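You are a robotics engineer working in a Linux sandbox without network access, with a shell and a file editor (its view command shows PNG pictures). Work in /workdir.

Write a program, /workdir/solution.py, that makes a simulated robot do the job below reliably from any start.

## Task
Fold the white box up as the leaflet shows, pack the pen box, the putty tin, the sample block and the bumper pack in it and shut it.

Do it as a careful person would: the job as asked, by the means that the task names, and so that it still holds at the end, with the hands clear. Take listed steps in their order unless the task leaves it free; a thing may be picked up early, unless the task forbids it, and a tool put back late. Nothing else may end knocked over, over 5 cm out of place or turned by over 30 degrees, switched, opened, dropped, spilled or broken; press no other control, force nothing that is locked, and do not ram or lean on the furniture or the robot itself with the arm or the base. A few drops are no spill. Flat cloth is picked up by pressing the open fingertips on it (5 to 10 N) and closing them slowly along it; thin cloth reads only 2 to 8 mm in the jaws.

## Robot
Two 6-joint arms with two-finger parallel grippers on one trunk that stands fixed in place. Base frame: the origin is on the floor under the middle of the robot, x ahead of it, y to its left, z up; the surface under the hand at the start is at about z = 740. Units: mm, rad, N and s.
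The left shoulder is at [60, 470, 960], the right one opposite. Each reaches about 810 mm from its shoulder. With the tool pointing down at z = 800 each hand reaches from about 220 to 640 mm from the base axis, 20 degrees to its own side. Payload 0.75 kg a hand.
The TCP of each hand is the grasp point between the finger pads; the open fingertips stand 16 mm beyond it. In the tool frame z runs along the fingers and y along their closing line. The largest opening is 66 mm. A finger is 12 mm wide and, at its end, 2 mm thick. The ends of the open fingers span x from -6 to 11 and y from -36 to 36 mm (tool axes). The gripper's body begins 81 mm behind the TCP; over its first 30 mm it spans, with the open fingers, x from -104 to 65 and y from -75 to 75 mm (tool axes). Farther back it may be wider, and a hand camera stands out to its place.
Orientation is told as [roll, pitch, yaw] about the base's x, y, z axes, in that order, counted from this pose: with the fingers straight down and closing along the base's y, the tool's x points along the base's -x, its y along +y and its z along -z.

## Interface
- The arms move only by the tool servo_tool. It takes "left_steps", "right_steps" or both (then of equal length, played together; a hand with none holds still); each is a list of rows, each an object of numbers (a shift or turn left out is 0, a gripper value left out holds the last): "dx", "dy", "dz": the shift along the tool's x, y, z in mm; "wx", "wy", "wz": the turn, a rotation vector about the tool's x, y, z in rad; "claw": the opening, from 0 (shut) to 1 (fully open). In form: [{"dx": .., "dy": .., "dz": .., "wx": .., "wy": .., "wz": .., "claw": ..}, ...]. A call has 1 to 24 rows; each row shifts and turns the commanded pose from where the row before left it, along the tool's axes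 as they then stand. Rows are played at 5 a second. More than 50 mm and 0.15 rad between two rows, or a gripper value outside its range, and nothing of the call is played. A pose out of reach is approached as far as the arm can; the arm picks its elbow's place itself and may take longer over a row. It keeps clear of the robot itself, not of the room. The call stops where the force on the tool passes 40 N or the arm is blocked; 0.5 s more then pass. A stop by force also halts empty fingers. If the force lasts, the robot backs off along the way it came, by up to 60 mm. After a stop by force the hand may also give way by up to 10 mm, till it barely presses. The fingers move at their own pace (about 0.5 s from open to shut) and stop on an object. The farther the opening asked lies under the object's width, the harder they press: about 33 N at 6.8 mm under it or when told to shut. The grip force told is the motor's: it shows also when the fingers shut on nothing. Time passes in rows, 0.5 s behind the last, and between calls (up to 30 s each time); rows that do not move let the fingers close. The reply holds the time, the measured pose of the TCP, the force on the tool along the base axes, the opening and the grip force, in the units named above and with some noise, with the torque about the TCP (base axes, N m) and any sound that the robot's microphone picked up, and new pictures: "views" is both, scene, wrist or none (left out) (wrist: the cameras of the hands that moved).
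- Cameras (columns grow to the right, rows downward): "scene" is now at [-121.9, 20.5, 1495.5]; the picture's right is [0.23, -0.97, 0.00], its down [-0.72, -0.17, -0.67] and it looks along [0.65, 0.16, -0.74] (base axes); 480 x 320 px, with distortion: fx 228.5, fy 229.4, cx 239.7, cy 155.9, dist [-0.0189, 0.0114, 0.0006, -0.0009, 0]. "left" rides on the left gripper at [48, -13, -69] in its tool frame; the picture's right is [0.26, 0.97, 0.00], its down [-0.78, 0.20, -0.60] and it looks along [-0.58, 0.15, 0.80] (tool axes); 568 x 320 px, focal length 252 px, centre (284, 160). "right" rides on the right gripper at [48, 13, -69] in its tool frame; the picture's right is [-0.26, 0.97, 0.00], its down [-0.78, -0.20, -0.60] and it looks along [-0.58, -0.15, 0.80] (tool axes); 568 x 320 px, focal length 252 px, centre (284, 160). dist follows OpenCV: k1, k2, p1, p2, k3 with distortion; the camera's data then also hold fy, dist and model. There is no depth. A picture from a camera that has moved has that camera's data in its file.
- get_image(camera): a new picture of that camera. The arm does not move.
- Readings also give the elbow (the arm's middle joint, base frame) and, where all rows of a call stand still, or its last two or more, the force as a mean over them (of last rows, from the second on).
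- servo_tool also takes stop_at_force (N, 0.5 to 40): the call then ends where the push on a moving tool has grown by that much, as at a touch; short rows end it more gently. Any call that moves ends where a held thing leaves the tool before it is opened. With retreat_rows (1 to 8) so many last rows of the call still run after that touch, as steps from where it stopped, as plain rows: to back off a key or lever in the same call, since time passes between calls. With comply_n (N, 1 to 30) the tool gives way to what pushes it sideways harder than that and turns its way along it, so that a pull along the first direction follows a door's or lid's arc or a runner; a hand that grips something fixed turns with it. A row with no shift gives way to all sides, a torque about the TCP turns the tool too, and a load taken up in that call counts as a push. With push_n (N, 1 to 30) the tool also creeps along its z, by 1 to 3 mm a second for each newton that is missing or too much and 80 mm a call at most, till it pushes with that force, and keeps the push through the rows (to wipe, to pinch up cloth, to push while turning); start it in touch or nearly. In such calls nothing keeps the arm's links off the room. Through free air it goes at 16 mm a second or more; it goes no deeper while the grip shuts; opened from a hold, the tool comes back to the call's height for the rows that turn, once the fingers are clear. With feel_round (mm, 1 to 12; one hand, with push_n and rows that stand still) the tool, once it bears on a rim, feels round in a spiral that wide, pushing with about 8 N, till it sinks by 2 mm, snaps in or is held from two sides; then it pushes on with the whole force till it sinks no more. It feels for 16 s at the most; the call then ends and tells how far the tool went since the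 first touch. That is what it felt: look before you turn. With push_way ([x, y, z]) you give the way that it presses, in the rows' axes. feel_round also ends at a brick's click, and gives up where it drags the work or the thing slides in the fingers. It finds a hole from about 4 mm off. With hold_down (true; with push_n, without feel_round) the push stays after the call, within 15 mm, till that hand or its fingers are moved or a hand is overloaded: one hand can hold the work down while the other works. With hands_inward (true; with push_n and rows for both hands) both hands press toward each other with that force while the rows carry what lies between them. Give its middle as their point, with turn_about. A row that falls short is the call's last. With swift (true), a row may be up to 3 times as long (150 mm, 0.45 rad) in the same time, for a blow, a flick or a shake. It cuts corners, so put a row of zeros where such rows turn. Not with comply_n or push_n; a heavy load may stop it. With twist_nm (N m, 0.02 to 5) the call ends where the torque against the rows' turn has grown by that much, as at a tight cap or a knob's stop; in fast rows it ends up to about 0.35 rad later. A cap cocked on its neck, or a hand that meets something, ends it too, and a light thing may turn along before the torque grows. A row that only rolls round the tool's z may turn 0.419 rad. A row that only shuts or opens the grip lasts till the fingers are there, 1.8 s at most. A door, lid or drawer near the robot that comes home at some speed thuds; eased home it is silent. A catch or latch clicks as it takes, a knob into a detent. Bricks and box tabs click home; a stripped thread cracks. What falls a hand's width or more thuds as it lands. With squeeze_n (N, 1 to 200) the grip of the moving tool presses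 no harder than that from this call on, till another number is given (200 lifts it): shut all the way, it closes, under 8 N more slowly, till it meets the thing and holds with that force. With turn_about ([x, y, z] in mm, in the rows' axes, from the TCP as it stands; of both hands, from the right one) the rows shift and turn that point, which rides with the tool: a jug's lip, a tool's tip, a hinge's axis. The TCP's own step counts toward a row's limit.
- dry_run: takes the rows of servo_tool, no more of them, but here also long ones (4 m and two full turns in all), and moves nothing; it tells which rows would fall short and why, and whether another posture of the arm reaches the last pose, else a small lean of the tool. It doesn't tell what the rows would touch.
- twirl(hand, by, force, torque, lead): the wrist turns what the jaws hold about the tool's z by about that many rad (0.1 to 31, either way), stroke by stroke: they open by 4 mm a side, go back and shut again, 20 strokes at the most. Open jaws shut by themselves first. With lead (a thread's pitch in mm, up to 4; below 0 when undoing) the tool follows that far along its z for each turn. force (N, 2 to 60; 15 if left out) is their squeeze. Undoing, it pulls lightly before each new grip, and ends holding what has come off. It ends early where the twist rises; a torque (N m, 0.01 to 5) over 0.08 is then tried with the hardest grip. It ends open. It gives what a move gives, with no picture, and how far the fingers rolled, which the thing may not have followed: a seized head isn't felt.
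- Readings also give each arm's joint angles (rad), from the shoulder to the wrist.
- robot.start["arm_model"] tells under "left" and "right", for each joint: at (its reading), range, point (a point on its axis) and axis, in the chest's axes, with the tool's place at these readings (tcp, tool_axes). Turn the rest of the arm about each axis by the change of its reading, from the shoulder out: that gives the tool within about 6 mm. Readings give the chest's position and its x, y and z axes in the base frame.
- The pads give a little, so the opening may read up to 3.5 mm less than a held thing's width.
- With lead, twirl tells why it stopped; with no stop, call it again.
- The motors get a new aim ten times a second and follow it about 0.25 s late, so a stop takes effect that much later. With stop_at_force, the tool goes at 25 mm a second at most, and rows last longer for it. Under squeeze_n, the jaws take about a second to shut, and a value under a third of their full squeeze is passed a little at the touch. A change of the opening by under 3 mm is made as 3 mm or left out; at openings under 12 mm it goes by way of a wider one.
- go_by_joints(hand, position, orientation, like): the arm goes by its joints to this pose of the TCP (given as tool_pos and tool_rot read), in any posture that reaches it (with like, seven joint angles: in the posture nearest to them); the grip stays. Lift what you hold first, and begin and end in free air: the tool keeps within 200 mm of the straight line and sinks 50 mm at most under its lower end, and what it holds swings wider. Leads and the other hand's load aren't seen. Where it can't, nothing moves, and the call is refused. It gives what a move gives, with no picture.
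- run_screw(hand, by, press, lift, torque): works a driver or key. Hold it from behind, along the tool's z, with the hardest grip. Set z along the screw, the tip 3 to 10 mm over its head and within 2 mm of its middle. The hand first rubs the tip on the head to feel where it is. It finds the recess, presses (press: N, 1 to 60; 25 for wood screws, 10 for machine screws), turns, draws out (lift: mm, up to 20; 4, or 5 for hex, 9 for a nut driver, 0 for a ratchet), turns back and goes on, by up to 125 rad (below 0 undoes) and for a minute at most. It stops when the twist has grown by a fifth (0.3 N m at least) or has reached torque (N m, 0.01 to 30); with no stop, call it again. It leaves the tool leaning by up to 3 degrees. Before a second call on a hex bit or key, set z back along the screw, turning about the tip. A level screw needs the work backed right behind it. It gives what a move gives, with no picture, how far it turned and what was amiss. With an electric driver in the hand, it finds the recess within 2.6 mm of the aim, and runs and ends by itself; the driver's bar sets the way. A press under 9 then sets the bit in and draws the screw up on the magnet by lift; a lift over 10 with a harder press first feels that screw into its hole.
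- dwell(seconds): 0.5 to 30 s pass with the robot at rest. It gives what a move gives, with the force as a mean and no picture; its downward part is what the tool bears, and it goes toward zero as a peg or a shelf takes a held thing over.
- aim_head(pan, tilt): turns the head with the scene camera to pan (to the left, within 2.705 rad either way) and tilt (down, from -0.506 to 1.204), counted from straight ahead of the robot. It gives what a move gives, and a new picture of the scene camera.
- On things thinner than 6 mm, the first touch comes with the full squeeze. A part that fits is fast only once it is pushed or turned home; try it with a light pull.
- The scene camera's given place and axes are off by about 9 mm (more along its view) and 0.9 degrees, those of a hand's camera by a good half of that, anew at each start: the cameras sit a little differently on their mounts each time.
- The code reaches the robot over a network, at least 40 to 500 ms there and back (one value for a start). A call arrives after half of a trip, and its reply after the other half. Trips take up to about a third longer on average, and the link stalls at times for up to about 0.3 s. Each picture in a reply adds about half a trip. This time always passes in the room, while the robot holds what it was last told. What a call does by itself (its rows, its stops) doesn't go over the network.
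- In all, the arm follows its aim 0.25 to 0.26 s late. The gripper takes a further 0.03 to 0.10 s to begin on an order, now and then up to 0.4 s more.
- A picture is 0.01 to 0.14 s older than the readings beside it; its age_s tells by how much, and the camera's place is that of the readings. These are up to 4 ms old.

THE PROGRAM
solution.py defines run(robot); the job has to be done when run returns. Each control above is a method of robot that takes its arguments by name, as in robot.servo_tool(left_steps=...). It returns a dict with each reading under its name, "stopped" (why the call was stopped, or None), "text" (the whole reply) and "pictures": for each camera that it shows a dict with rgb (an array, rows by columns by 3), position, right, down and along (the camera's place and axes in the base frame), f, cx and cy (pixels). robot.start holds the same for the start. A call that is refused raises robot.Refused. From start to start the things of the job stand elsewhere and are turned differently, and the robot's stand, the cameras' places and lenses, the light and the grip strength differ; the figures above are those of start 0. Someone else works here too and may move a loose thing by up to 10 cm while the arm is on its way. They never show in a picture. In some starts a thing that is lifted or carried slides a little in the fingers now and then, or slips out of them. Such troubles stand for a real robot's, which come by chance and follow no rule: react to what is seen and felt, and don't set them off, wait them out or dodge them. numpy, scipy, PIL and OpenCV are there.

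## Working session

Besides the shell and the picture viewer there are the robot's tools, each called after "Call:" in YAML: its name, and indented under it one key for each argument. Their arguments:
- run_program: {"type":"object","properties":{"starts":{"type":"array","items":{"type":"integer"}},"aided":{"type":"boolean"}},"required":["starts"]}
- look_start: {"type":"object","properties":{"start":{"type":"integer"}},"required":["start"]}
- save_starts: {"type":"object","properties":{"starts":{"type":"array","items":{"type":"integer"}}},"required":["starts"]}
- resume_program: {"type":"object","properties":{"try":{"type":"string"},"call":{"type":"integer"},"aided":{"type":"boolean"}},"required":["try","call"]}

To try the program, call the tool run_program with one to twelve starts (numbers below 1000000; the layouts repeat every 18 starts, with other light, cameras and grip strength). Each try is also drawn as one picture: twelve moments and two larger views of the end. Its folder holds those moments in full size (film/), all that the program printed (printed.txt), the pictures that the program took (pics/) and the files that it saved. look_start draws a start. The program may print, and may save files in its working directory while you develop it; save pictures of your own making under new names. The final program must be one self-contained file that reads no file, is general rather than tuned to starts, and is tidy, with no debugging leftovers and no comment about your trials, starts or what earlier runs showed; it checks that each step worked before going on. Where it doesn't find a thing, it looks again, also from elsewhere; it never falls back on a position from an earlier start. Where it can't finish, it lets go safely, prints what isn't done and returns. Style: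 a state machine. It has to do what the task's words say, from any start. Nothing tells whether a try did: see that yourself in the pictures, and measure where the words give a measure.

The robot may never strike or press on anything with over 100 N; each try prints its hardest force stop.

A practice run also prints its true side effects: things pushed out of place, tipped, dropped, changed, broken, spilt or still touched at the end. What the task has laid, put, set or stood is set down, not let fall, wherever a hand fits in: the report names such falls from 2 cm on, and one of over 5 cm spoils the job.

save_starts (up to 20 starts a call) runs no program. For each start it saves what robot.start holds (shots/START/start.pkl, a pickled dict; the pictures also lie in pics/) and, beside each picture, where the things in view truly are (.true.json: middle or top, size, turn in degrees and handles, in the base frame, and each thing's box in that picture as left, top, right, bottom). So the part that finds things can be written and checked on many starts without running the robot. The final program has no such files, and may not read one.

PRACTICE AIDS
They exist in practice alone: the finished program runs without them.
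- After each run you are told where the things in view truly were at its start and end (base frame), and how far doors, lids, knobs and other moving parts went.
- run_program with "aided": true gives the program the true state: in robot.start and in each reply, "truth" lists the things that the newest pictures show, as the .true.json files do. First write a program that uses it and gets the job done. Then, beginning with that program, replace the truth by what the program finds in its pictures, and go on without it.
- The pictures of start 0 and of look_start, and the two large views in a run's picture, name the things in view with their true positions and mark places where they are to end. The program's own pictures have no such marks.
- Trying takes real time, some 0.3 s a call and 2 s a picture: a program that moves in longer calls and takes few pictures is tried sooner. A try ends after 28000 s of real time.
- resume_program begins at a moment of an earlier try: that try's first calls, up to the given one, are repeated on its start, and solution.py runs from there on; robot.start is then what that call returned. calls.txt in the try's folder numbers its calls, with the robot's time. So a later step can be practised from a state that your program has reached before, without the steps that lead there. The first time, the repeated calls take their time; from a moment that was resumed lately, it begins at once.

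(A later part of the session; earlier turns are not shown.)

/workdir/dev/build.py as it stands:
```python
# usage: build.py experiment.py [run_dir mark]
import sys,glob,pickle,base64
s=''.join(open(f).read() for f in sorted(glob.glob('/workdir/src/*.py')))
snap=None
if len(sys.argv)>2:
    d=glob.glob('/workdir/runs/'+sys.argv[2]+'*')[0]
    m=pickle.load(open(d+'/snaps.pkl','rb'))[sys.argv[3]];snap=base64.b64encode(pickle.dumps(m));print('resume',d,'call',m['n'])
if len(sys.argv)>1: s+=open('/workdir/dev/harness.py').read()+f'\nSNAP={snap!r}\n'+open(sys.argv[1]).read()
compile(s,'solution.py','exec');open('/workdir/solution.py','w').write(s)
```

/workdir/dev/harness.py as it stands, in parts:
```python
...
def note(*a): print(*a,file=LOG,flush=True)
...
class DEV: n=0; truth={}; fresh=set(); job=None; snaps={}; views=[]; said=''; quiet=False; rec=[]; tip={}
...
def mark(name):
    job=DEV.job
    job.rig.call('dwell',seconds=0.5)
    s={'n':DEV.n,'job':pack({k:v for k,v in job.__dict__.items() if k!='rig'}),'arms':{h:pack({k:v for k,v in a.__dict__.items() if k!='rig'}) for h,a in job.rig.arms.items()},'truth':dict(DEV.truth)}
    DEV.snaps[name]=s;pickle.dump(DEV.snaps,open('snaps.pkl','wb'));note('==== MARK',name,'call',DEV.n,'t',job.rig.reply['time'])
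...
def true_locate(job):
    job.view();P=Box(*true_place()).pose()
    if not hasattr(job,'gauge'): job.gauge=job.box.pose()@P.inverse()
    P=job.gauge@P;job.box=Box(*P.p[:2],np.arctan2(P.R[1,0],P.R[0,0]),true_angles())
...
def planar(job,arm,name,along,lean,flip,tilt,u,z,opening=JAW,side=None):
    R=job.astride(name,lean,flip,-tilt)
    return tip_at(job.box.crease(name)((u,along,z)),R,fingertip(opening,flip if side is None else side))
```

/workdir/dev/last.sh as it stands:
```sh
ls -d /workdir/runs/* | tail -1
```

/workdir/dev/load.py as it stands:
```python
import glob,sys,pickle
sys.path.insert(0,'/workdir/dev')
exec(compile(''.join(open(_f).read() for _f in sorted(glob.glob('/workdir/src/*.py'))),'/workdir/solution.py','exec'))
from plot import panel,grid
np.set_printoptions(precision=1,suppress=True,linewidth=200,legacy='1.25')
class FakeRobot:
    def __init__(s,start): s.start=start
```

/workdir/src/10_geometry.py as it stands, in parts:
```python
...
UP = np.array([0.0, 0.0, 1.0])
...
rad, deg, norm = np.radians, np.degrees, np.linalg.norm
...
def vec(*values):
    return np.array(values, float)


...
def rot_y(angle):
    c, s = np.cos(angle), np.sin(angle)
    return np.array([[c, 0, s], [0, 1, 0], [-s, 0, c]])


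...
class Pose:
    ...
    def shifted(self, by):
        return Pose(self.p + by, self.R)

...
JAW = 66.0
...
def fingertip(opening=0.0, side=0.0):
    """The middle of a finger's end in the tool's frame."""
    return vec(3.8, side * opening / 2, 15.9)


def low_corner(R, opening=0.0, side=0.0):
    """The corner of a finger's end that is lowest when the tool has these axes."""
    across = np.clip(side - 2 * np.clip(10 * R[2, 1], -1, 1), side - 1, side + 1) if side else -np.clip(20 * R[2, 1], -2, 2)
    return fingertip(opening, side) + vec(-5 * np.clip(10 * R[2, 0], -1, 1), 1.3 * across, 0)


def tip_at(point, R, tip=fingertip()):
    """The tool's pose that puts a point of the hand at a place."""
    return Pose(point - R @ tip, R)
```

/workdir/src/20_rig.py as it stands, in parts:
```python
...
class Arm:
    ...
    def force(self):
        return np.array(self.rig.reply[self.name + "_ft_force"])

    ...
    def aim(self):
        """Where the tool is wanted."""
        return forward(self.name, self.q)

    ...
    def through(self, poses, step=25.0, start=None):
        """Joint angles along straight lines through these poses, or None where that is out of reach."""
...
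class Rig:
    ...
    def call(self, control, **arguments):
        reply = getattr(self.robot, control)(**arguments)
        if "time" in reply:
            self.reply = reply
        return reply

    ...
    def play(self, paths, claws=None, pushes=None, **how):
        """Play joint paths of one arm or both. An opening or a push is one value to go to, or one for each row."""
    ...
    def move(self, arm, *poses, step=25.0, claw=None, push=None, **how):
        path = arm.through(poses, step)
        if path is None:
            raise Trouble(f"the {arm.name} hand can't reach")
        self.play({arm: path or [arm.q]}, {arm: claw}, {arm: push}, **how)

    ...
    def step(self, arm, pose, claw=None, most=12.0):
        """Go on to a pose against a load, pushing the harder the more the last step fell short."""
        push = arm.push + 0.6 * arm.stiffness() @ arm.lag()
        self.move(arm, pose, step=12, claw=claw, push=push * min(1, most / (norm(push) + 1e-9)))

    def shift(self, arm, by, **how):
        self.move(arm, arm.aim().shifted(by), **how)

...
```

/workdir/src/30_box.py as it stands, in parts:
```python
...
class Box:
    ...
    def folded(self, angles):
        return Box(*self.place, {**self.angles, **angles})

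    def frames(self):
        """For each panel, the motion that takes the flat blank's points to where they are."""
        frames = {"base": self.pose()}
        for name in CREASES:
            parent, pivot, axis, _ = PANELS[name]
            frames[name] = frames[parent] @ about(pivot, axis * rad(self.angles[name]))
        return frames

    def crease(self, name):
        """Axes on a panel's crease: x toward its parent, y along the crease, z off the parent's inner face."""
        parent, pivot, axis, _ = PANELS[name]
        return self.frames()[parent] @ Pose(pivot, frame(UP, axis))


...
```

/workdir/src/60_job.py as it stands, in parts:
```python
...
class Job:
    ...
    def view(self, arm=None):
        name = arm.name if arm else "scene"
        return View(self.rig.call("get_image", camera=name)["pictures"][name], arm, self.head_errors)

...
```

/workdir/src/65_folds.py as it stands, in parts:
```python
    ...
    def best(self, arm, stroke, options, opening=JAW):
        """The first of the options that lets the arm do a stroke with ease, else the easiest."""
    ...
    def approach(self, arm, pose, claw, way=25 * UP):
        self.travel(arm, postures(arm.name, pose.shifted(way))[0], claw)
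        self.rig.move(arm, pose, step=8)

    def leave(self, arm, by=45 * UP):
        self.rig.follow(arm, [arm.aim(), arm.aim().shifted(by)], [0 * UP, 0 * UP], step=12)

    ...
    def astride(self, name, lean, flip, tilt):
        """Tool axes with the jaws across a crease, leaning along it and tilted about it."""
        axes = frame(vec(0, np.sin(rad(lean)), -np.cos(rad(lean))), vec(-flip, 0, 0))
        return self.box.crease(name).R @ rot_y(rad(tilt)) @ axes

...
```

```bash
cd /workdir
cat > dev/e.py <<'EOF'
def clamp(job,arm,name,along,force=20):
    rig=job.rig;C=job.box.crease(name)
    O=np.linspace(JAW,31,8)
    def stroke(lean,flip):
        Rm=job.astride(name,lean,flip,8)
        P=[tip_at(C((28,along,1.5)),Rm,low_corner(Rm,o,-flip)) for o in O]
        return P+[P[0].shifted(60*UP)]
    P=stroke(*job.best(arm,stroke,itertools.product([int(np.sign(-along))*a for a in (36,28,43,20)],(1,-1))))
    job.approach(arm,P[0],1.0,60*UP);rig.move(arm,push=-force*UP)
    rig.play({arm:arm.through(P[1:-1])},{arm:O[1:]/JAW})
    return P
def unclamp(job,arm,P):
    job.rig.play({arm:arm.through(P[-2::-1])},{arm:np.linspace(arm.claw,1,8)});job.leave(arm,65*UP)
def experiment(job):
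    rig,L,R=job.rig,job.left,job.right
    flip=-1
    DEV.quiet=True
    job.leave(L,70*UP);PL=clamp(job,L,'side-',60);true_locate(job);DEV.quiet=False
    C=job.box.crease('front');inward=C.R[:,0]
    P=lambda u,z,t,o: planar(job,R,'front',20,-15,flip,t,u,z,o)
    DEV.tip['right']=fingertip(66,flip)
    rig.move(R,P(-100,2,35,0));rig.move(R,P(-100,2,35,0).shifted(60*UP),claw=1.0);rig.move(R,P(-66,50,35,66),P(-66,2,35,66))
    for f in (12,25,40,55,68,78,85,89):
        t=np.interp(f,(40,90),(35,-6));K=rot_y(rad(f))@(-56.5,0,-1.5)+12*vec(np.sin(rad(t+5)),0,-np.cos(rad(t+5)))
        rig.step(R,P(K[0],max(K[2],1),t,66),1.0,6);note('   ',f,R.push@C.R)
    job.view(L)
    rig.move(R,P(-2.5,8.5,-6,66),step=8);rig.move(R,push=R.push*(1,1,0)-20*UP);rig.move(R,push=-20*UP)
    mark('clamped')
    unclamp(job,L,PL);job.view(L);PL=clamp(job,L,'side+',-60);job.view(L)
    mark('both')
    true_locate(job);C=job.box.crease('front')
    rig.move(R,push=2.5*inward-20*UP);rig.move(R,push=2.5*inward);rig.move(R,P(-2.5,42,-6,66),P(-2.5,42,38,66),step=10)
    for b,z in [(68,42),(80,41),(90,40),(100,38),(110,36),(120,33),(130,30),(140,27),(150,25),(160,22)]:
        tip=vec(0,0,55.8)+rot_y(rad(90+b))@(-34,0,-2.5);d=tip-(-2.5,0,z);o=norm(d)
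        DEV.tip['right']=fingertip(o,-flip)
        rig.step(R,P(-2.5,z,deg(np.arctan2(d[2],d[0])),o),o/JAW,10);note('   ',b,round(o),R.push@C.R)
        if b in(100,130): job.view(L)
    mark('over')
    for o in (12,9,6,0,0):
        rig.move(R,P(-2,22,0,max(o,9.7)),claw=o/JAW,push=-5*UP)
    job.view(L)
    mark('squeezed')
EOF
python3 dev/build.py dev/e.py 058 hem
```

```text
resume /workdir/runs/058_start3 call 159
```

Call:
resume_program:
  try: "058_start3"
  call: 159
  aided: true

```text
start 3: the program ran to its end; ended at 462 s after 56 calls; force stops 0; side effects: kit box is still touched; kit box front is still touched; kit box roll is still touched; kit box inner is still touched; picture: runs/061_start3/film.png
truly, at the start (base frame, mm): white box middle [463.0, -21.0, 741.0], turned 3.0 degrees; pen box middle [423.0, 545.0, 750.0], turned 126.0 degrees; white box inside top [463.0, -20.0, 743.0], turned 3.0 degrees; putty tin middle [298.0, 387.0, 750.0], turned 30.0 degrees; sample block middle [692.0, -318.0, 749.0], turned 151.0 degrees; bumper pack middle [443.0, -331.0, 750.0], turned -142.0 degrees; white box left front ear middle [354.0, -150.0, 741.0], turned to -0.0 degrees (shut 90.0, open 0.0); white box left side middle [347.0, -28.0, 741.0], turned to 0.0 degrees (shut 90.0, open 0.0); white box front wall middle [470.0, -142.0, 741.0], turned to -0.0 degrees (shut 90.0, open 0.0); white box wall top middle [471.0, -170.0, 741.0], turned to -0.0 degrees (shut 90.0, open 0.0); white box inner wall middle [473.0, -198.0, 741.0], turned to 0.0 degrees (shut 90.0, open 0.0); white box left lid wing middle [343.0, 213.0, 741.0], turned to 0.0 degrees (shut 90.0, open 0.0); white box left back ear middle [340.0, 93.0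, 741.0], turned to 0.0 degrees (shut 90.0, open 0.0); white box lid middle [449.0, 216.0, 741.0], turned to 0.0 degrees (shut 90.0, open 0.0); white box back wall middle [456.0, 100.0, 741.0], turned to -0.0 degrees (shut 90.0, open 0.0); white box right front ear middle [586.0, -137.0, 741.0], turned to -0.0 degrees (shut 90.0, open 0.0)
truly, at the end (base frame, mm): white box middle [412.0, -42.0, 741.0], turned 1.0 degrees; pen box middle [423.0, 545.0, 750.0], turned 126.0 degrees; white box inside top [412.0, -40.0, 743.0], turned 1.0 degrees; putty tin middle [298.0, 387.0, 750.0], turned 30.0 degrees; sample block middle [692.0, -318.0, 749.0], turned 151.0 degrees; bumper pack middle [443.0, -331.0, 750.0], turned -142.0 degrees; white box inner wall middle [414.0, -125.0, 786.0], turned to 125.0 degrees (shut 90.0, open 0.0); white box wall top middle [414.0, -146.0, 794.0], turned to 0.6 degrees (shut 90.0, open 0.0); white box right back ear middle [501.0, 81.0, 766.0], turned to 0.0 degrees (shut 90.0, open 0.0); white box right side middle [504.0, -40.0, 766.0], turned to 89.5 degrees (shut 90.0, open 0.0); white box back wall middle [410.0, 79.0, 741.0], turned to 0.0 degrees (shut 90.0, open 0.0); white box left side middle [320.0, -44.0, 766.0], turned to 89.5 degrees (shut 90.0, open 0.0); white box right lid wing middle [513.0, 201.0, 742.0], turned to 0.1 degrees (shut 90.0, open 0.0); white box left back ear middle [318.0, 77.0, 766.0], turned to 0.0 degrees (shut 90.0, open 0.0); white box lid middle [407.0, 195.0, 741.0], turned to -0.0 degrees (shut 90.0, open 0.0); white box left lid wing middle [301.0, 196.0, 742.0], turned to 0.0 degrees (shut 90.0, open 0.0)
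truly, parts that move: white box left front ear turns from 90 (shut) to 0 (open) degrees: -0 at the start, -0 to 89.5 on the way, 89.5 at the end; white box left side turns from 90 (shut) to 0 (open) degrees: 0 at the start, 0 to 89.5 on the way, 89.5 at the end; white box front wall turns from 90 (shut) to 0 (open) degrees: -0 at the start, -0 to 88.7 on the way, 81.8 at the end; white box wall top turns from 90 (shut) to 0 (open) degrees: -0 at the start, -10 to 14.4 on the way, 0.6 at the end; white box inner wall turns from 90 (shut) to 0 (open) degrees: 0 at the start, 0 to 133 on the way, 125 at the end; white box left lid wing turns from 90 (shut) to 0 (open) degrees: 0 at the start, 0 to 0 on the way, 0 at the end; white box left back ear turns from 90 (shut) to 0 (open) degrees: 0 at the start, 0 to 0 on the way, 0 at the end; white box lid turns from 90 (shut) to 0 (open) degrees: 0 at the start, 0 to 0 on the way, -0 at the end
```

```bash
cd /workdir && cat $(dev/last.sh)/log.txt; cd dev; python3 show.py - 3 0.7
```

```text
best left 1.0 (-36, 1)
167 R2 [ -19.4 -224.5 -17.2] e[ 0.7 -0.8 -0.4] F[ 3 1 -3] o0.0 g20   [418 -42 741 y2 t0] s-=87 fe-=71 fe+=74 front=12 inner=78
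168 R3 [ -20.4 -223.7 42.2] e[-0.2 -0.2 -0.8] F[ 1 1 -3] o66.0 g0   
169 R5 [ -22.8 -163. 1.9] e[-2.7 -0.4 -0.2] F[-3 -1 2] o66.0 g0   
170 R2 [ -18.5 -148.3 1.4] e[ 2.1 -4. 0.4] F[-7 -8 10] o65.9 g0   [418 -42 741 y2 t0] s-=87 s+=66 fe-=71 fe+=74 front=12 inner=78
    12 [ 2.1 -2.7 -2.6]
171 R2 [ -19.3 -142.4 9.8] e[ 1. -1.6 -3.8] F[ 0 -2 -4] o66.0 g0   [418 -42 741 y2 t0] s-=86 s+=66 fe-=72 fe+=74 front=20 inner=78
    25 [ 3.5 -3.1 -3.8]
172 R2 [ -19.6 -136.5 22.8] e[ 0.8 -3.4 -3.3] F[ 0 -3 -4] o66.0 g0   [418 -42 741 y2 t0] s-=86 s+=66 fe-=81 fe+=74 front=34 inner=78
    40 [0.7 0.1 1.4]
173 R5 [ -19.3 -125.6 35.7] e[ 0.9 -1.1 1.1] F[-3 -4 0] o66.0 g0   [418 -42 741 y2 t0] s-=87 s+=66 fe-=85 fe+=74 front=54 inner=78
    55 [0.5 1.2 3.8]
174 R4 [ -19.1 -116.5 40.9] e[ 1.1 -1. 0.7] F[-3 -7 1] o66.0 g0   [418 -42 741 y2 t0] s-=87 s+=65 fe-=87 fe+=79 front=66 inner=77
    68 [1.6 0.4 2.3]
175 R3 [ -19.1 -109.1 43.2] e[ 1. -1.3 0.3] F[-3 -7 1] o66.0 g0   [418 -42 741 y2 t0] s-=87 s+=65 fe-=88 fe+=88 front=76 inner=75
    78 [2.1 0.2 1.6]
176 R3 [ -18.6 -103.2 44.8] e[ 1.6 -0.9 0.7] F[-2 -6 0] o66.0 g0   [418 -42 741 y2 t0] s-=87 s+=65 fe-=89 fe+=98 front=84 inner=72
    85 [2.5 0.2 1.2]
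177 R2 [-18.7 -99.4 44.9] e[ 1.5 -0.4 0.6] F[-2 -6 1] o66.0 g0   [418 -42 741 y2 t0] s-=87 s+=65 fe-=90 fe+=105 front=89 inner=70
    89 [2.8 0.4 0.8]
178 get_image   [418 -42 741 y2 t0] s-=87 s+=65 fe+=105 front=89 inner=70
179 R5 [-18.7 -98.5 10.5] e[1.5 0.6 2.2] F[-3 -6 4] o66.0 g0   [418 -42 741 y2 t0] s-=87 s+=66 fe+=102 front=89 inner=69
180 R3 [-19. -98.3 8.5] e[1.4 0.7 0.2] F[ 4 -2 22] o65.8 g0   
181 R1 [-18.7 -98.2 9. ] e[1.7 0.9 0.8] F[ 1 1 24] o66.0 g0   [418 -42 741 y2 t0] s-=87 s+=66 fe+=101 front=88 inner=69
==== MARK clamped call 182 t 413.1
183 L8 [-98.2 55.9 9.3] e[-2.1 0.7 -0.1] F[ 3 -4 12] o65.8 g0   [418 -42 741 y2 t0] s-=75 s+=66 fe+=101 front=88 inner=69
184 L9 [-98.1 54. 73.4] e[-2. -1.2 -1. ] F[ 0 0 -2] o66.0 g0   
best left 1.0 (36, -1)
186 L8 [99.5 58. 68. ] e[ 1.2 2. -1.4] F[-5 4 2] o66.0 g0   
187 L8 [100.4 57.2 10.3] e[2.1 1.2 0.9] F[-5 3 3] o66.0 g0   
188 L3 [100.8 58.1 8.5] e[ 2.5 2.1 -0.9] F[ 7 -5 19] o64.7 g0   
189 L7 [83.9 58.3 6.5] e[ 2.8 2.3 -0.4] F[ 8 -7 9] o30.2 g0   [418 -42 741 y2 t0] s-=75 s+=86 fe+=89 front=88 inner=69
191 dwell   [418 -42 741 y2 t0] s-=75 s+=87 fe+=89 front=88 inner=69
==== MARK both call 191 t 429.3
193 R1 [-19.7 -98.2 9.4] e[1.6 0.6 1.3] F[ 2 -3 11] o66.0 g0   
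194 R3 [-20.1 -97.6 9.9] e[1. 1.1 1.7] F[ 0 -4 -2] o66.0 g0   
195 R24 [-21.9 -97.8 40. ] e[-2. 1.4 -2.3] F[ 3 -1 -1] o66.0 g0   [414 -38 741 y0 t0] s-=71 s+=86 fe+=89 front=82 inner=69
196 R2 [-21.8 -66.8 73.2] e[-1.6 -0.9 2.3] F[-6 -9 11] o50.2 g23   [414 -36 741 y-1 t0] s-=70 s+=86 fe+=88 front=74 rim=-10 inner=89
    68 44 [0.7 1.1 2.3]
197 R3 [-20.4 -63. 67.2] e[-0.6 0.5 2.9] F[-6 -8 3] o48.7 g24   [414 -36 741 y-1 t0] s-=70 s+=86 fe+=88 front=75 rim=-9 inner=96
    80 42 [ 5.2 -3.2 -2.8]
198 R3 [-19.9 -56.6 63.8] e[-0.1 6.1 5.2] F[-9 -8 13] o48.7 g24   [414 -36 741 y0 t0] s-=71 s+=86 fe+=88 front=81 rim=-9 inner=96
    90 41 [ 6.5 -4.9 -5.7]
199 R2 [-19.5 -52.7 61.1] e[ 0.4 10.1 8.2] F[-7 -5 13] o48.7 g24   [414 -36 741 y0 t0] s-=72 s+=86 fe+=89 front=85 rim=-8 inner=96
    100 39 [ 5.1 -4.7 -7.2]
201 R2 [-19.6 -50.3 57.3] e[ 0.4 13.6 10.2] F[-6 -1 15] o48.6 g24   [414 -36 741 y0 t0] s-=74 s+=86 fe+=89 front=88 rim=-8 inner=96
    110 37 [ 2.7 -4.1 -8.7]
202 R2 [-19.8 -50.6 54.9] e[ 0.3 15.3 13.3] F[-7 1 19] o48.4 g24   [414 -36 741 y0 t0] s-=75 s+=86 fe+=89 front=89 rim=-6 inner=96
    120 34 [ 0.  -3.1 -9.5]
203 R1 [-18.9 -52.9 53.2] e[ 1.2 16. 16.6] F[-7 1 23] o48.1 g23   [414 -36 741 y0 t0] s-=76 s+=86 fe+=89 front=88 rim=-6 inner=97
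    130 31 [-0.9 -2.6 -9.6]
204 get_image   [414 -36 741 y0 t0] s-=76 s+=86 fe+=89 front=87 rim=-6 inner=98
205 R1 [-18.6 -55.1 51.4] e[ 1.6 17.8 19.4] F[-8 0 24] o48.0 g23   [414 -36 741 y0 t0] s-=77 s+=86 fe+=89 front=87 rim=-6 inner=99
    140 27 [-0.6 -2.6 -9.6]
206 R1 [-18.9 -56.5 48.4] e[ 1.2 20.9 20.3] F[-8 1 24] o47.9 g22   [414 -36 741 y0 t0] s-=78 s+=86 fe+=89 front=88 rim=-5 inner=99
    150 22 [-0.1 -2.7 -9.6]
207 R1 [-19.3 -65.1 45.6] e[ 0.8 17.5 20.6] F[-4 5 20] o47.0 g20   [414 -36 741 y0 t0] s-=81 s+=86 fe+=88 front=80 rim=-4 inner=106
    160 17 [-0.4 -2.5 -9.7]
208 dwell   [414 -36 741 y0 t0] s-=82 s+=86 fe+=88 front=79 rim=-4 inner=108
==== MARK over call 208 t 453.9
209 R2 [-19. -67.7 31.8] e[ 1.1 16.5 9.5] F[2 5 8] o41.9 g24   [414 -37 741 y0 t0] s-=90 s+=89 fe+=89 front=81 inner=122
210 R1 [-19.8 -72.4 29.4] e[ 0.3 12.9 7.1] F[ 4 10 2] o40.6 g20   [412 -41 741 y1 t0] s-=90 s+=90 fe+=89 front=82 inner=125
211 R1 [-19.8 -72.4 29.3] e[ 0.3 12.9 7.1] F[4 9 2] o40.6 g21   
212 R1 [-19.8 -72.4 29.3] e[ 0.3 12.9 7.1] F[5 9 1] o40.6 g20   
213 R1 [-20.1 -72.8 29.8] e[-0. 12.5 7.6] F[4 9 1] o40.6 g20   [412 -42 741 y1 t0] s-=90 s+=90 fe+=89 front=82 inner=125
==== MARK squeezed call 215 t 461.8
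```

View /workdir/pics/a.png

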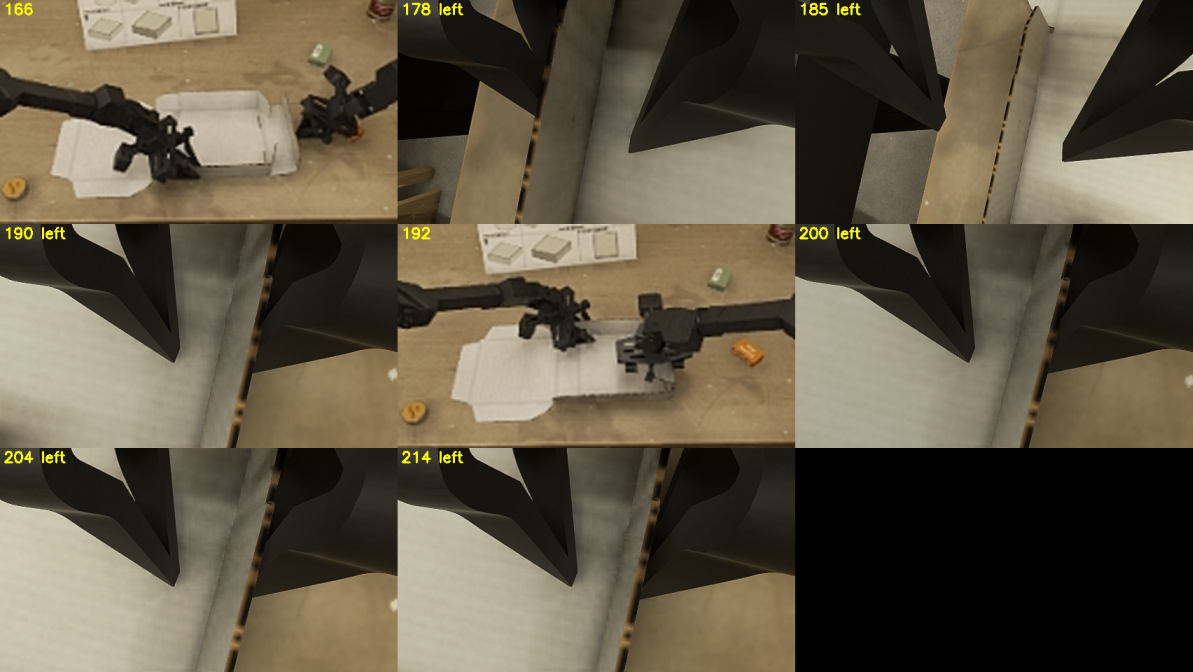

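```bash
cd /workdir && python3 - <<'EOF'
s=open('src/20_rig.py').read()
s=s.replace('''    def shift(self, arm, by, **how):''','''    def press(self, arm, force):
        """Bear down with a force, as the arm feels it."""
        for _ in range(4):
            missing = force - arm.force()[2]
            if abs(missing) < 3.5:
                return
            self.move(arm, push=arm.push - 0.85 * missing * UP)

    def shift(self, arm, by, **how):''')
open('src/20_rig.py','w').write(s)
e=open('dev/e.py').read()
open('dev/clamp.py','w').write(e[:e.index('def experiment')])
EOF
cat dev/clamp.py > dev/e.py; cat >> dev/e.py <<'EOF'
def experiment(job):
    rig,L,R=job.rig,job.left,job.right
    flip=-1
    rig.press(L,24)
    P=lambda u,z,t,o: planar(job,R,'front',20,-15,flip,t,u,z,o)
    DEV.tip['right']=fingertip(66,flip)
    true_locate(job);C=job.box.crease('front');inward=C.R[:,0]
    rig.move(R,push=2*inward-20*UP);rig.move(R,push=2*inward);rig.move(R,P(-2.5,47,-6,66),step=8,push=2*inward+UP);rig.move(R,P(-2.5,47,48,66),step=16)
    for b,r,z in [(69,24,46),(76,30,43),(88,33,40),(100,34,38),(110,34,36),(120,34,33),(130,34,30),(140,34,27),(150,34,25),(160,34,22)]:
        tip=vec(0,0,55.8)+rot_y(rad(90+b))@(-r,0,-2.5);d=tip-(-2.5,0,z);o=norm(d)
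        DEV.tip['right']=fingertip(o,-flip)
        if b==69:
            O=np.linspace(66,o,7)[1:];rig.play({R:R.through([P(-2.5,z,48,k) for k in O])},{R:O/JAW})
        rig.step(R,P(-2.5,z,deg(np.arctan2(d[2],d[0])),o),o/JAW,10);note('   ',b,round(o),R.push@C.R)
    mark('over')
    for o in (12,9,6,0,0):
        rig.move(R,P(-2,22,0,max(o,9.7)),claw=o/JAW,push=-5*UP)
    job.view(R)
    mark('squeezed')
EOF
python3 dev/build.py dev/e.py 061 both
```

```text
resume /workdir/runs/061_start3 call 191
```

Call:
resume_program:
  try: "061_start3"
  call: 191
  aided: true

```text
start 3: the program ran to its end; ended at 477 s after 28 calls; force stops 0; side effects: kit box is still touched; kit box front is still touched; kit box roll is still touched; kit box inner is still touched; picture: runs/062_start3/film.png
truly, at the start (base frame, mm): white box middle [463.0, -21.0, 741.0], turned 3.0 degrees; pen box middle [423.0, 545.0, 750.0], turned 126.0 degrees; white box inside top [463.0, -20.0, 743.0], turned 3.0 degrees; putty tin middle [298.0, 387.0, 750.0], turned 30.0 degrees; sample block middle [692.0, -318.0, 749.0], turned 151.0 degrees; bumper pack middle [443.0, -331.0, 750.0], turned -142.0 degrees; white box left front ear middle [354.0, -150.0, 741.0], turned to -0.0 degrees (shut 90.0, open 0.0); white box left side middle [347.0, -28.0, 741.0], turned to 0.0 degrees (shut 90.0, open 0.0); white box front wall middle [470.0, -142.0, 741.0], turned to -0.0 degrees (shut 90.0, open 0.0); white box wall top middle [471.0, -170.0, 741.0], turned to -0.0 degrees (shut 90.0, open 0.0); white box inner wall middle [473.0, -198.0, 741.0], turned to 0.0 degrees (shut 90.0, open 0.0); white box left lid wing middle [343.0, 213.0, 741.0], turned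 to 0.0 degrees (shut 90.0, open 0.0); white box left back ear middle [340.0, 93.0, 741.0], turned to 0.0 degrees (shut 90.0, open 0.0); white box lid middle [449.0, 216.0, 741.0], turned to 0.0 degrees (shut 90.0, open 0.0); white box back wall middle [456.0, 100.0, 741.0], turned to -0.0 degrees (shut 90.0, open 0.0); white box right front ear middle [586.0, -137.0, 741.0], turned to -0.0 degrees (shut 90.0, open 0.0)
truly, at the end (base frame, mm): white box middle [415.0, -39.0, 741.0], turned 0.0 degrees; pen box middle [423.0, 545.0, 750.0], turned 126.0 degrees; white box inside top [415.0, -37.0, 743.0], turned 0.0 degrees; putty tin middle [298.0, 387.0, 750.0], turned 30.0 degrees; sample block middle [692.0, -318.0, 749.0], turned 151.0 degrees; bumper pack middle [443.0, -331.0, 750.0], turned -142.0 degrees; white box wall top middle [416.0, -134.0, 794.0], turned to 0.3 degrees (shut 90.0, open 0.0); white box inner wall middle [416.0, -110.0, 791.0], turned to 102.1 degrees (shut 90.0, open 0.0); white box front wall middle [416.0, -135.0, 766.0], turned to 91.7 degrees (shut 90.0, open 0.0); white box right back ear middle [505.0, 83.0, 766.0], turned to 0.0 degrees (shut 90.0, open 0.0); white box left front ear middle [350.0, -126.0, 769.0], turned to 103.1 degrees (shut 90.0, open 0.0); white box right side middle [506.0, -38.0, 766.0], turned to 93.0 degrees (shut 90.0, open 0.0); white box back wall middle [415.0, 83.0, 742.0], turned to 0.1 degrees (shut 90.0, open 0.0); white box right front ear middle [488.0, -108.0, 765.0], turned to 142.5 degrees (shut 90.0, open 0.0); white box left side middle [321.0, -39.0, 766.0], turned to 83.2 degrees (shut 90.0, open 0.0); white box right lid wing middle [520.0, 203.0, 742.0], turned to 0.1 degrees (shut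 90.0, open 0.0)
truly, parts that move: white box left front ear turns from 90 (shut) to 0 (open) degrees: -0 at the start, -0 to 107.2 on the way, 103.1 at the end; white box left side turns from 90 (shut) to 0 (open) degrees: 0 at the start, 0 to 87.3 on the way, 83.2 at the end; white box front wall turns from 90 (shut) to 0 (open) degrees: -0 at the start, -0 to 93.3 on the way, 91.7 at the end; white box wall top turns from 90 (shut) to 0 (open) degrees: -0 at the start, -1 to 5.9 on the way, 0.3 at the end; white box inner wall turns from 90 (shut) to 0 (open) degrees: 0 at the start, 0 to 102.1 on the way, 102.1 at the end; white box left lid wing turns from 90 (shut) to 0 (open) degrees: 0 at the start, 0 to 0 on the way, 0 at the end; white box left back ear turns from 90 (shut) to 0 (open) degrees: 0 at the start, 0 to 0 on the way, 0 at the end; white box lid turns from 90 (shut) to 0 (open) degrees: 0 at the start, 0 to 0 on the way, -0 at the end
```

```bash
cd /workdir && cat $(dev/last.sh)/log.txt; cd dev; python3 show.py - 2 1
```

```text
192 L2 [83.5 58.2 6.8] e[ 2.5 2.2 -0.1] F[ 5 -3 31] o29.9 g0   [418 -42 741 y2 t0] s-=75 s+=87 fe-=89 fe+=89 front=88 inner=69
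193 L1 [83.6 58.4 6.6] e[ 2.6 2.5 -0.3] F[ 5 -3 15] o30.4 g0   
194 L1 [83.6 58.4 6.6] e[ 2.6 2.5 -0.3] F[ 5 -5 29] o29.6 g0   [418 -42 741 y2 t0] s-=75 s+=88 fe-=89 fe+=89 front=88 inner=69
195 L1 [83.2 58.8 6.3] e[ 2.2 2.8 -0.7] F[ 4 -3 19] o29.8 g0   [418 -42 741 y2 t0] s-=75 s+=87 fe-=89 fe+=89 front=88 inner=69
197 R1 [-19.7 -98.5 9. ] e[1.5 0.2 0.9] F[ 2 -2 14] o66.0 g0   
198 R3 [-19.7 -98.1 10.6] e[1.4 0.6 2.3] F[-1 -4 -2] o66.0 g0   [418 -42 741 y2 t0] s-=75 s+=87 fe-=90 fe+=90 front=89 inner=69
199 R5 [-21.4 -98.1 45.1] e[-1.5 0.9 -1.9] F[ 0 -3 -2] o66.0 g0   [416 -41 741 y1 t0] s-=74 s+=86 fe-=91 fe+=89 front=88 inner=69
200 R15 [-20.2 -99.7 46.6] e[-0.1 -0.5 -0.6] F[ 1 -1 0] o66.0 g0   [416 -40 741 y1 t0] s-=72 s+=86 fe-=89 fe+=89 front=85 inner=69
201 R6 [-21.2 -73.6 73.8] e[-1.1 4.3 4.1] F[-1 -1 5] o31.8 g0   [415 -39 741 y0 t0] s-=72 s+=86 fe-=94 fe+=89 front=89 inner=68
202 R3 [-20.3 -74.1 68.2] e[-0.3 0.9 1.4] F[-1 -2 0] o31.9 g0   [415 -39 741 y0 t0] s-=72 s+=86 fe-=91 fe+=89 front=86 inner=70
    69 32 [ 1.9 -0.8 -1.2]
203 R2 [-19.9 -66.2 68.3] e[0.1 1.9 2.7] F[-2 -2 1] o38.0 g0   [415 -39 741 y0 t0] s-=72 s+=86 fe-=95 fe+=89 front=88 inner=72
    76 38 [ 2.4 -1.5 -2.4]
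204 R3 [-18.9 -59.9 64.5] e[1. 3.8 4.8] F[-6 -7 11] o41.2 g2   [415 -39 741 y0 t0] s-=73 s+=86 fe-=101 fe+=100 front=91 rim=3 inner=73
    88 40 [ 2.8 -2.2 -4.2]
205 R3 [-19.1 -56.4 60.9] e[1.1 6.3 8.1] F[-8 -6 16] o38.8 g1   [415 -39 741 y0 t0] s-=75 s+=85 fe-=106 fe+=145 front=93 rim=5 inner=75
    100 39 [ 2.5 -2.5 -6.5]
206 R2 [-18.9 -55.8 58.4] e[ 1.2 8. 11.5] F[-8 -7 20] o36.7 g2   [415 -39 741 y0 t0] s-=77 s+=85 fe-=107 fe+=150 front=93 rim=6 inner=79
    110 37 [ 2.3 -3.2 -9.2]
207 R2 [-18.7 -56.8 56.7] e[ 1.5 9.2 15.2] F[-11 -8 24] o35.9 g6   [415 -39 741 y0 t0] s-=78 s+=86 fe-=107 fe+=151 front=93 rim=6 inner=83
    120 34 [ 2.1 -3.3 -9.2]
208 R1 [-19.3 -58.3 54.1] e[ 0.9 10.7 17.7] F[-13 -9 27] o35.2 g11   [415 -39 741 y0 t0] s-=79 s+=86 fe-=107 fe+=152 front=93 rim=5 inner=86
    130 31 [ 2.2 -3.5 -9.1]
209 R1 [-18.4 -60.5 52.7] e[ 1.8 12.3 21. ] F[-16 -13 32] o34.0 g22   [415 -39 741 y0 t0] s-=80 s+=86 fe-=106 fe+=149 front=93 inner=94
    140 27 [ 2.3 -3.6 -9. ]
210 R1 [-17.8 -63.2 51.2] e[ 2.3 14.2 23.2] F[-16 -12 32] o33.6 g22   [415 -39 741 y0 t0] s-=81 s+=86 fe-=106 fe+=146 front=92 rim=2 inner=94
    150 22 [ 2.4 -3.6 -9. ]
211 R1 [-17.6 -66.4 50. ] e[ 2.6 16.2 24.9] F[-10 -4 29] o33.5 g21   [415 -39 741 y0 t0] s-=82 s+=86 fe-=106 fe+=140 front=92 inner=97
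    160 17 [ 2.2 -3.5 -9.1]
212 dwell   [415 -39 741 y0 t0] s-=82 s+=86 fe-=105 fe+=140 front=92 inner=99
==== MARK over call 212 t 459.0
213 R2 [-18.3 -65.6 51.2] e[ 1.8 18.6 28.7] F[-14 -10 33] o32.4 g25   [415 -39 741 y0 t0] s-=82 s+=87 fe-=105 fe+=140 front=92 inner=98
214 R1 [-18.3 -65.6 51.2] e[ 1.8 19.7 28.7] F[-6 1 25] o32.4 g25   
215 R1 [-17.9 -66.6 51.6] e[ 2.2 18.7 29.1] F[-5 0 26] o29.9 g25   [415 -39 741 y0 t0] s-=82 s+=89 fe-=104 fe+=141 front=92 inner=100
216 R1 [-17.7 -68.4 51. ] e[ 2.3 16.9 28.5] F[-7 -2 27] o27.6 g25   [415 -39 741 y0 t0] s-=83 s+=92 fe-=104 fe+=142 front=92 inner=101
217 R1 [-17. -69.1 51. ] e[ 3. 16.2 28.5] F[-7 -2 26] o27.4 g25   [415 -39 741 y0 t0] s-=83 s+=92 fe-=103 fe+=142 front=92 inner=102
219 dwell   [415 -39 741 y0 t0] s-=83 s+=93 fe-=103 fe+=142 front=92 inner=102
==== MARK squeezed call 219 t 476.6
```

```bash
cd /workdir
cat dev/clamp.py > dev/e.py; cat >> dev/e.py <<'EOF'
def experiment(job):
    rig,L,R=job.rig,job.left,job.right
    flip=-1
    rig.move(L,push=L.push-12*UP)
    P=lambda u,z,t,o: planar(job,R,'front',20,-15,flip,t,u,z,o)
    DEV.tip['right']=fingertip(66,flip)
    true_locate(job);C=job.box.crease('front');inward=C.R[:,0]
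    rig.move(R,push=1.5*inward-20*UP);rig.move(R,push=1.5*inward);rig.move(R,P(-3.5,47,-6,66),step=8,push=1.5*inward+UP);rig.move(R,P(-3.5,47,48,66),step=16)
    was=1.5
    for f,b,r,z,ff in [(85,70,24,46,1),(84,75,30,43,0),(83,81,33,41,-1),(82,87,34,40,-2),(82,93,34,40,-2),(82,100,34,38,-2),(82,107,34,36,-2),(82,114,34,35,-1),(82,121,34,33,0),(82,130,34,30,1),(83,140,34,27,2),(84,150,34,25,2),(85,160,34,22,2)]:
        W=rot_y(rad(f-90));tip=W@(vec(0,0,55.8)+rot_y(rad(90+b))@(-r,0,-2.5));out=W@(-3.5,0,z);d=tip-out;o=norm(d);t=deg(np.arctan2(d[2],d[0]))
        DEV.tip['right']=fingertip(o,-flip)
        if b==70:
            O=np.linspace(66,o+4,7)[1:];rig.play({R:R.through([P(out[0],out[2],t,k) for k in O])},{R:O/JAW})
        R.push=R.push+(ff-was)*inward;was=ff
        rig.step(R,P(out[0],out[2],t,o),o/JAW,10);note('   ',b,round(o),R.push@C.R)
    mark('over')
    for o in (12,9,6,0,0):
        rig.move(R,P(-3,22,0,max(o,9.7)),claw=o/JAW,push=2*inward-5*UP)
    job.view(R)
    mark('squeezed')
EOF
python3 dev/build.py dev/e.py 061 both
```

```text
resume /workdir/runs/061_start3 call 191
```

Call:
resume_program:
  try: "061_start3"
  call: 191
  aided: true

```text
start 3: the program ran to its end; ended at 460 s after 20 calls; force stops 1, the hardest at 47 N; side effects: kit box is still touched; kit box front is still touched; kit box inner is still touched; kit box right side is still touched; picture: runs/063_start3/film.png
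truly, at the start (base frame, mm): white box middle [463.0, -21.0, 741.0], turned 3.0 degrees; pen box middle [423.0, 545.0, 750.0], turned 126.0 degrees; white box inside top [463.0, -20.0, 743.0], turned 3.0 degrees; putty tin middle [298.0, 387.0, 750.0], turned 30.0 degrees; sample block middle [692.0, -318.0, 749.0], turned 151.0 degrees; bumper pack middle [443.0, -331.0, 750.0], turned -142.0 degrees; white box left front ear middle [354.0, -150.0, 741.0], turned to -0.0 degrees (shut 90.0, open 0.0); white box left side middle [347.0, -28.0, 741.0], turned to 0.0 degrees (shut 90.0, open 0.0); white box front wall middle [470.0, -142.0, 741.0], turned to -0.0 degrees (shut 90.0, open 0.0); white box wall top middle [471.0, -170.0, 741.0], turned to -0.0 degrees (shut 90.0, open 0.0); white box inner wall middle [473.0, -198.0, 741.0], turned to 0.0 degrees (shut 90.0, open 0.0); white box left lid wing middle [343.0, 213.0, 741.0], turned to 0.0 degrees (shut 90.0, open 0.0); white box left back ear middle [340.0, 93.0, 741.0], turned to 0.0 degrees (shut 90.0, open 0.0); white box lid middle [449.0, 216.0, 741.0], turned to 0.0 degrees (shut 90.0, open 0.0); white box back wall middle [456.0, 100.0, 741.0], turned to -0.0 degrees (shut 90.0, open 0.0); white box right front ear middle [586.0, -137.0, 741.0], turned to -0.0 degrees (shut 90.0, open 0.0)
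truly, at the end (base frame, mm): white box middle [417.0, -41.0, 741.0], turned 2.0 degrees; pen box middle [423.0, 545.0, 750.0], turned 126.0 degrees; white box inside top [417.0, -40.0, 743.0], turned 2.0 degrees; putty tin middle [298.0, 387.0, 750.0], turned 30.0 degrees; sample block middle [692.0, -318.0, 749.0], turned 151.0 degrees; bumper pack middle [443.0, -331.0, 750.0], turned -142.0 degrees; white box wall top middle [420.0, -137.0, 794.0], turned to 4.1 degrees (shut 90.0, open 0.0); white box inner wall middle [419.0, -112.0, 794.0], turned to 93.0 degrees (shut 90.0, open 0.0); white box right back ear middle [507.0, 82.0, 766.0], turned to 0.0 degrees (shut 90.0, open 0.0); white box right side middle [511.0, -38.0, 766.0], turned to 84.9 degrees (shut 90.0, open 0.0); white box back wall middle [413.0, 80.0, 742.0], turned to 0.0 degrees (shut 90.0, open 0.0); white box left side middle [322.0, -44.0, 766.0], turned to 82.0 degrees (shut 90.0, open 0.0); white box right lid wing middle [516.0, 202.0, 742.0], turned to 0.1 degrees (shut 90.0, open 0.0); white box left back ear middle [318.0, 76.0, 766.0], turned to 0.0 degrees (shut 90.0, open 0.0); white box lid middle [410.0, 196.0, 742.0], turned to -0.0 degrees (shut 90.0, open 0.0); white box left lid wing middle [303.0, 196.0, 742.0], turned to 0.0 degrees (shut 90.0, open 0.0)
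truly, parts that move: white box left front ear turns from 90 (shut) to 0 (open) degrees: -0 at the start, -0 to 115.1 on the way, 114.1 at the end; white box left side turns from 90 (shut) to 0 (open) degrees: 0 at the start, 0 to 82.1 on the way, 82 at the end; white box front wall turns from 90 (shut) to 0 (open) degrees: -0 at the start, -0 to 92.8 on the way, 91.5 at the end; white box wall top turns from 90 (shut) to 0 (open) degrees: -0 at the start, -0.4 to 4.1 on the way, 4.1 at the end; white box inner wall turns from 90 (shut) to 0 (open) degrees: 0 at the start, 0 to 93 on the way, 93 at the end; white box left lid wing turns from 90 (shut) to 0 (open) degrees: 0 at the start, 0 to 0 on the way, 0 at the end; white box left back ear turns from 90 (shut) to 0 (open) degrees: 0 at the start, 0 to 0 on the way, 0 at the end; white box lid turns from 90 (shut) to 0 (open) degrees: 0 at the start, 0 to 0 on the way, -0 at the end
```

```bash
cd /workdir && cat $(dev/last.sh)/log.txt; cd dev; python3 show.py - 2 1
```

```text
192 L2 [83.5 58.4 6.8] e[ 2.4 2.4 -0.2] F[ 6 -3 29] o29.9 g0   [418 -42 741 y2 t0] s-=75 s+=87 fe-=89 fe+=89 front=88 inner=69
194 R1 [-19.8 -98.1 8.4] e[1.5 0.7 0.3] F[ 2 -3 14] o66.0 g0   
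195 R3 [-20.4 -99.1 9.1] e[ 0.8 -0.4 0.7] F[ 0 -2 -2] o66.0 g0   
196 R5 [ -20.7 -100.4 45.4] e[-0.7 -0.4 -1.8] F[ 0 -2 -4] o66.0 g0   [418 -42 741 y2 t0] s-=74 s+=87 fe-=90 fe+=89 front=86 inner=69
197 R15 [ -19.6 -101.8 45.8] e[ 0.5 -1.6 -1.4] F[ 1 -1 0] o66.0 g0   [417 -41 741 y2 t0] s-=71 s+=87 fe-=89 fe+=89 front=84 inner=69
198 R6 [-19.9 -75.6 73.5] e[0.2 3.8 4. ] F[-1 0 4] o36.1 g0   [417 -41 741 y2 t0] s-=71 s+=87 fe-=91 fe+=89 front=86 inner=68
199 R1 [-19.5 -79.4 71.4] e[0.5 1.4 3.3] F[-1 -2 6] o31.4 g0   [417 -41 741 y2 t0] s-=71 s+=87 fe-=87 fe+=89 front=83 inner=68
    70 32 [ 0.4 -0.1 -0.6]
200 R1 [-19.8 -76.2 67.7] e[ 0.2 -1. -1. ] F[-3 -2 4] o40.0 g2   [417 -41 741 y2 t0] s-=70 s+=87 fe-=89 fe+=88 front=78 rim=2 inner=80
    75 39 [ 0.5 -1.2 -3.2]
201 R1 [-19.4 -74.2 67.7] e[ 0.5 -2. 0.8] F[-2 -2 -1] o43.2 g0   [417 -41 741 y2 t0] s-=71 s+=87 fe-=91 fe+=88 front=79 rim=2 inner=80
    81 42 [-0.5 -1.1 -2.7]
202 R2 [-18.2 -72.2 66.6] e[ 1.8 -0.7 2.4] F[-2 -2 3] o43.4 g1   [417 -41 741 y2 t0] s-=71 s+=87 fe-=93 fe+=89 front=81 rim=2 inner=81
    87 42 [ 0.8 -2.9 -5.1]
203 R2 [-18. -69.1 64.8] e[1.9 1.7 3.8] F[-2 -2 5] o41.0 g2   [417 -41 741 y2 t0] s-=72 s+=87 fe-=98 fe+=89 front=84 rim=2 inner=81
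    93 41 [ 2.2 -3.8 -7.3]
204 R1 [-17.8 -63.9 62.3] e[2.1 6.5 5.4] F[-3 -1 10] o41.8 g4   [417 -41 741 y2 t0] s-=73 s+=87 fe-=106 fe+=90 front=89 rim=2 inner=81
    100 40 [ 2.3 -3.9 -8.9]
205 R1 [-18.1 -62.2 59.9] e[2. 8.3 7.1] F[-2 2 14] o40.8 g5   [417 -41 741 y2 t0] s-=74 s+=87 fe-=109 fe+=90 front=90 rim=2 inner=83
    107 39 [-0.7 -1.9 -9. ]
206 R2 [-18.4 -61.7 58.9] e[ 1.6 9.4 10.1] F[-3 1 17] o38.9 g5   [417 -41 741 y2 t0] s-=75 s+=87 fe-=110 fe+=90 front=90 rim=2 inner=84
    114 37 [-2.4 -0.5 -9.7]
207 R1 [-17.7 -62.5 56.7] e[ 2.4 9.6 12.1] F[-5 -1 20] o37.9 g7   [417 -41 741 y2 t0] s-=77 s+=87 fe-=111 fe+=90 front=90 rim=3 inner=86
    121 35 [-1.4 -1.  -9.9]
208 R1 [-17.7 -62.7 54.9] e[ 2.4 11.6 15.2] F[-9 -5 25] o37.2 g13   [417 -41 741 y2 t0] s-=78 s+=86 fe-=112 fe+=104 front=91 rim=2 inner=89
    130 32 [-0.1 -1.7 -9.9]
209 R1 [-18.2 -63.7 53.2] e[ 1.9 13.2 18.6] F[-11 -8 28] o36.5 g23   [417 -41 741 y2 t0] s-=80 s+=86 fe-=114 fe+=134 front=92 inner=92
    140 28 [ 1.  -2.4 -9.7]
210 R2 [-17.8 -65.5 51.2] e[ 2.3 14.9 21.3] F[-13 -8 30] o35.9 g22   [417 -41 741 y2 t0] s-=81 s+=86 fe-=115 fe+=151 front=93 rim=2 inner=92
    150 23 [ 1.5 -3.1 -9.4]
211 R1 [-16.7 -68.4 50.7] e[ 3.5 16.4 24.7] F[-1 -1 5] o38.0 g5 stopped in row 1 (right hand): the force on the tool passed its limit at 47 N (the re  [417 -41 741 y2 t0] s-=82 s+=85 fe-=114 fe+=109 front=92 rim=4 inner=93
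", line 1091, in run
    try: experiment(job)
         ~~~~~~~~~~^^^^^
  File "solution.py", line 1127, in experiment
    rig.step(R,P(out[0],out[2],t,o),o/JAW,10);note('   ',b,round(o),R.push@C.R)
    ~~~~~~~~^^^^^^^^^^^^^^^^^^^^^^^^^^^^^^^^^
  File "solution.py", line 348, in step
    self.move(arm, pose, step=12, claw=claw, push=push * min(1, most / (norm(push) + 1e-9)))
    ~~~~~~~~~^^^^^^^^^^^^^^^^^^^^^^^^^^^^^^^^^^^^^^^^^^^^^^^^^^^^^^^^^^^^^^^^^^^^^^^^^^^^^^^
  File "solution.py", line 328, in move
    self.play({arm: path or [arm.q]}, {arm: claw}, {arm: push}, **how)
    ~~~~~~~~~^^^^^^^^^^^^^^^^^^^^^^^^^^^^^^^^^^^^^^^^^^^^^^^^^^^^^^^^^
  File "solution.py", line 322, in play
    raise Stopped(stopped)
<run_path>.Stopped: stopped in row 1 (right hand): the force on the tool passed its limit at 47 N (the readings are from after the stop); the commanded pose is now the measured one
```

```bash
cd /workdir
cat dev/clamp.py > dev/e.py; cat >> dev/e.py <<'EOF'
def experiment(job):
    rig,L,R=job.rig,job.left,job.right
    C=job.box.crease('front');inward=C.R[:,0];flip=-1
    def at(lean,front,rim,r,tilt,opening,side,off=-1.5):
        F=job.box.folded({'front':front,'rim':rim}).frames()['rim']
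        return tip_at(F((0,-145.6-r,off)),job.astride('front',lean,flip,-tilt),fingertip(opening,side))
    rig.move(R,R.aim().shifted(8*UP),push=1.5*inward+1.5*UP)
    rig.move(R,at(0,15,7,37,42,66,flip,-6),at(0,25,8,20,45,66,flip,-6),at(0,32,8,1.5,45,66,flip,-2),step=10)
    rig.step(R,at(0,32,8,1.5,45,66,flip,-2))
    O=np.linspace(66,0,9)[1:]
    rig.play({R:R.through([at(0,32,8,1.5,45,max(o,3),flip) for o in O]+[at(0,32,8,1.5,45,3,flip)]*2)},{R:list(O/JAW)+[0,0]},squeeze_n=200)
    DEV.tip['right']=fingertip()
    for f,a in [(26,30),(20,50),(14,70),(10,90),(8,105),(8,114)]:
        rig.step(R,at(0,f,a,1.5,85-f-a,0,0,0),most=4);note('   ',f,a,R.push@C.R)
    rig.call('dwell',seconds=7);job.view(L)
    for f,a in [(12,90),(18,65)]: rig.step(R,at(0,f,a,1.5,90-f-a,0,0,0),most=2)
    rig.play({R:[R.q]*3},{R:0.3},{R:0*UP});rig.shift(R,-65*R.aim().R[:,2]);true_locate(job);job.view(L)
    mark('hem')
EOF
python3 dev/build.py dev/e.py 050 wedged
```

```text
resume /workdir/runs/050_start3 call 135
```

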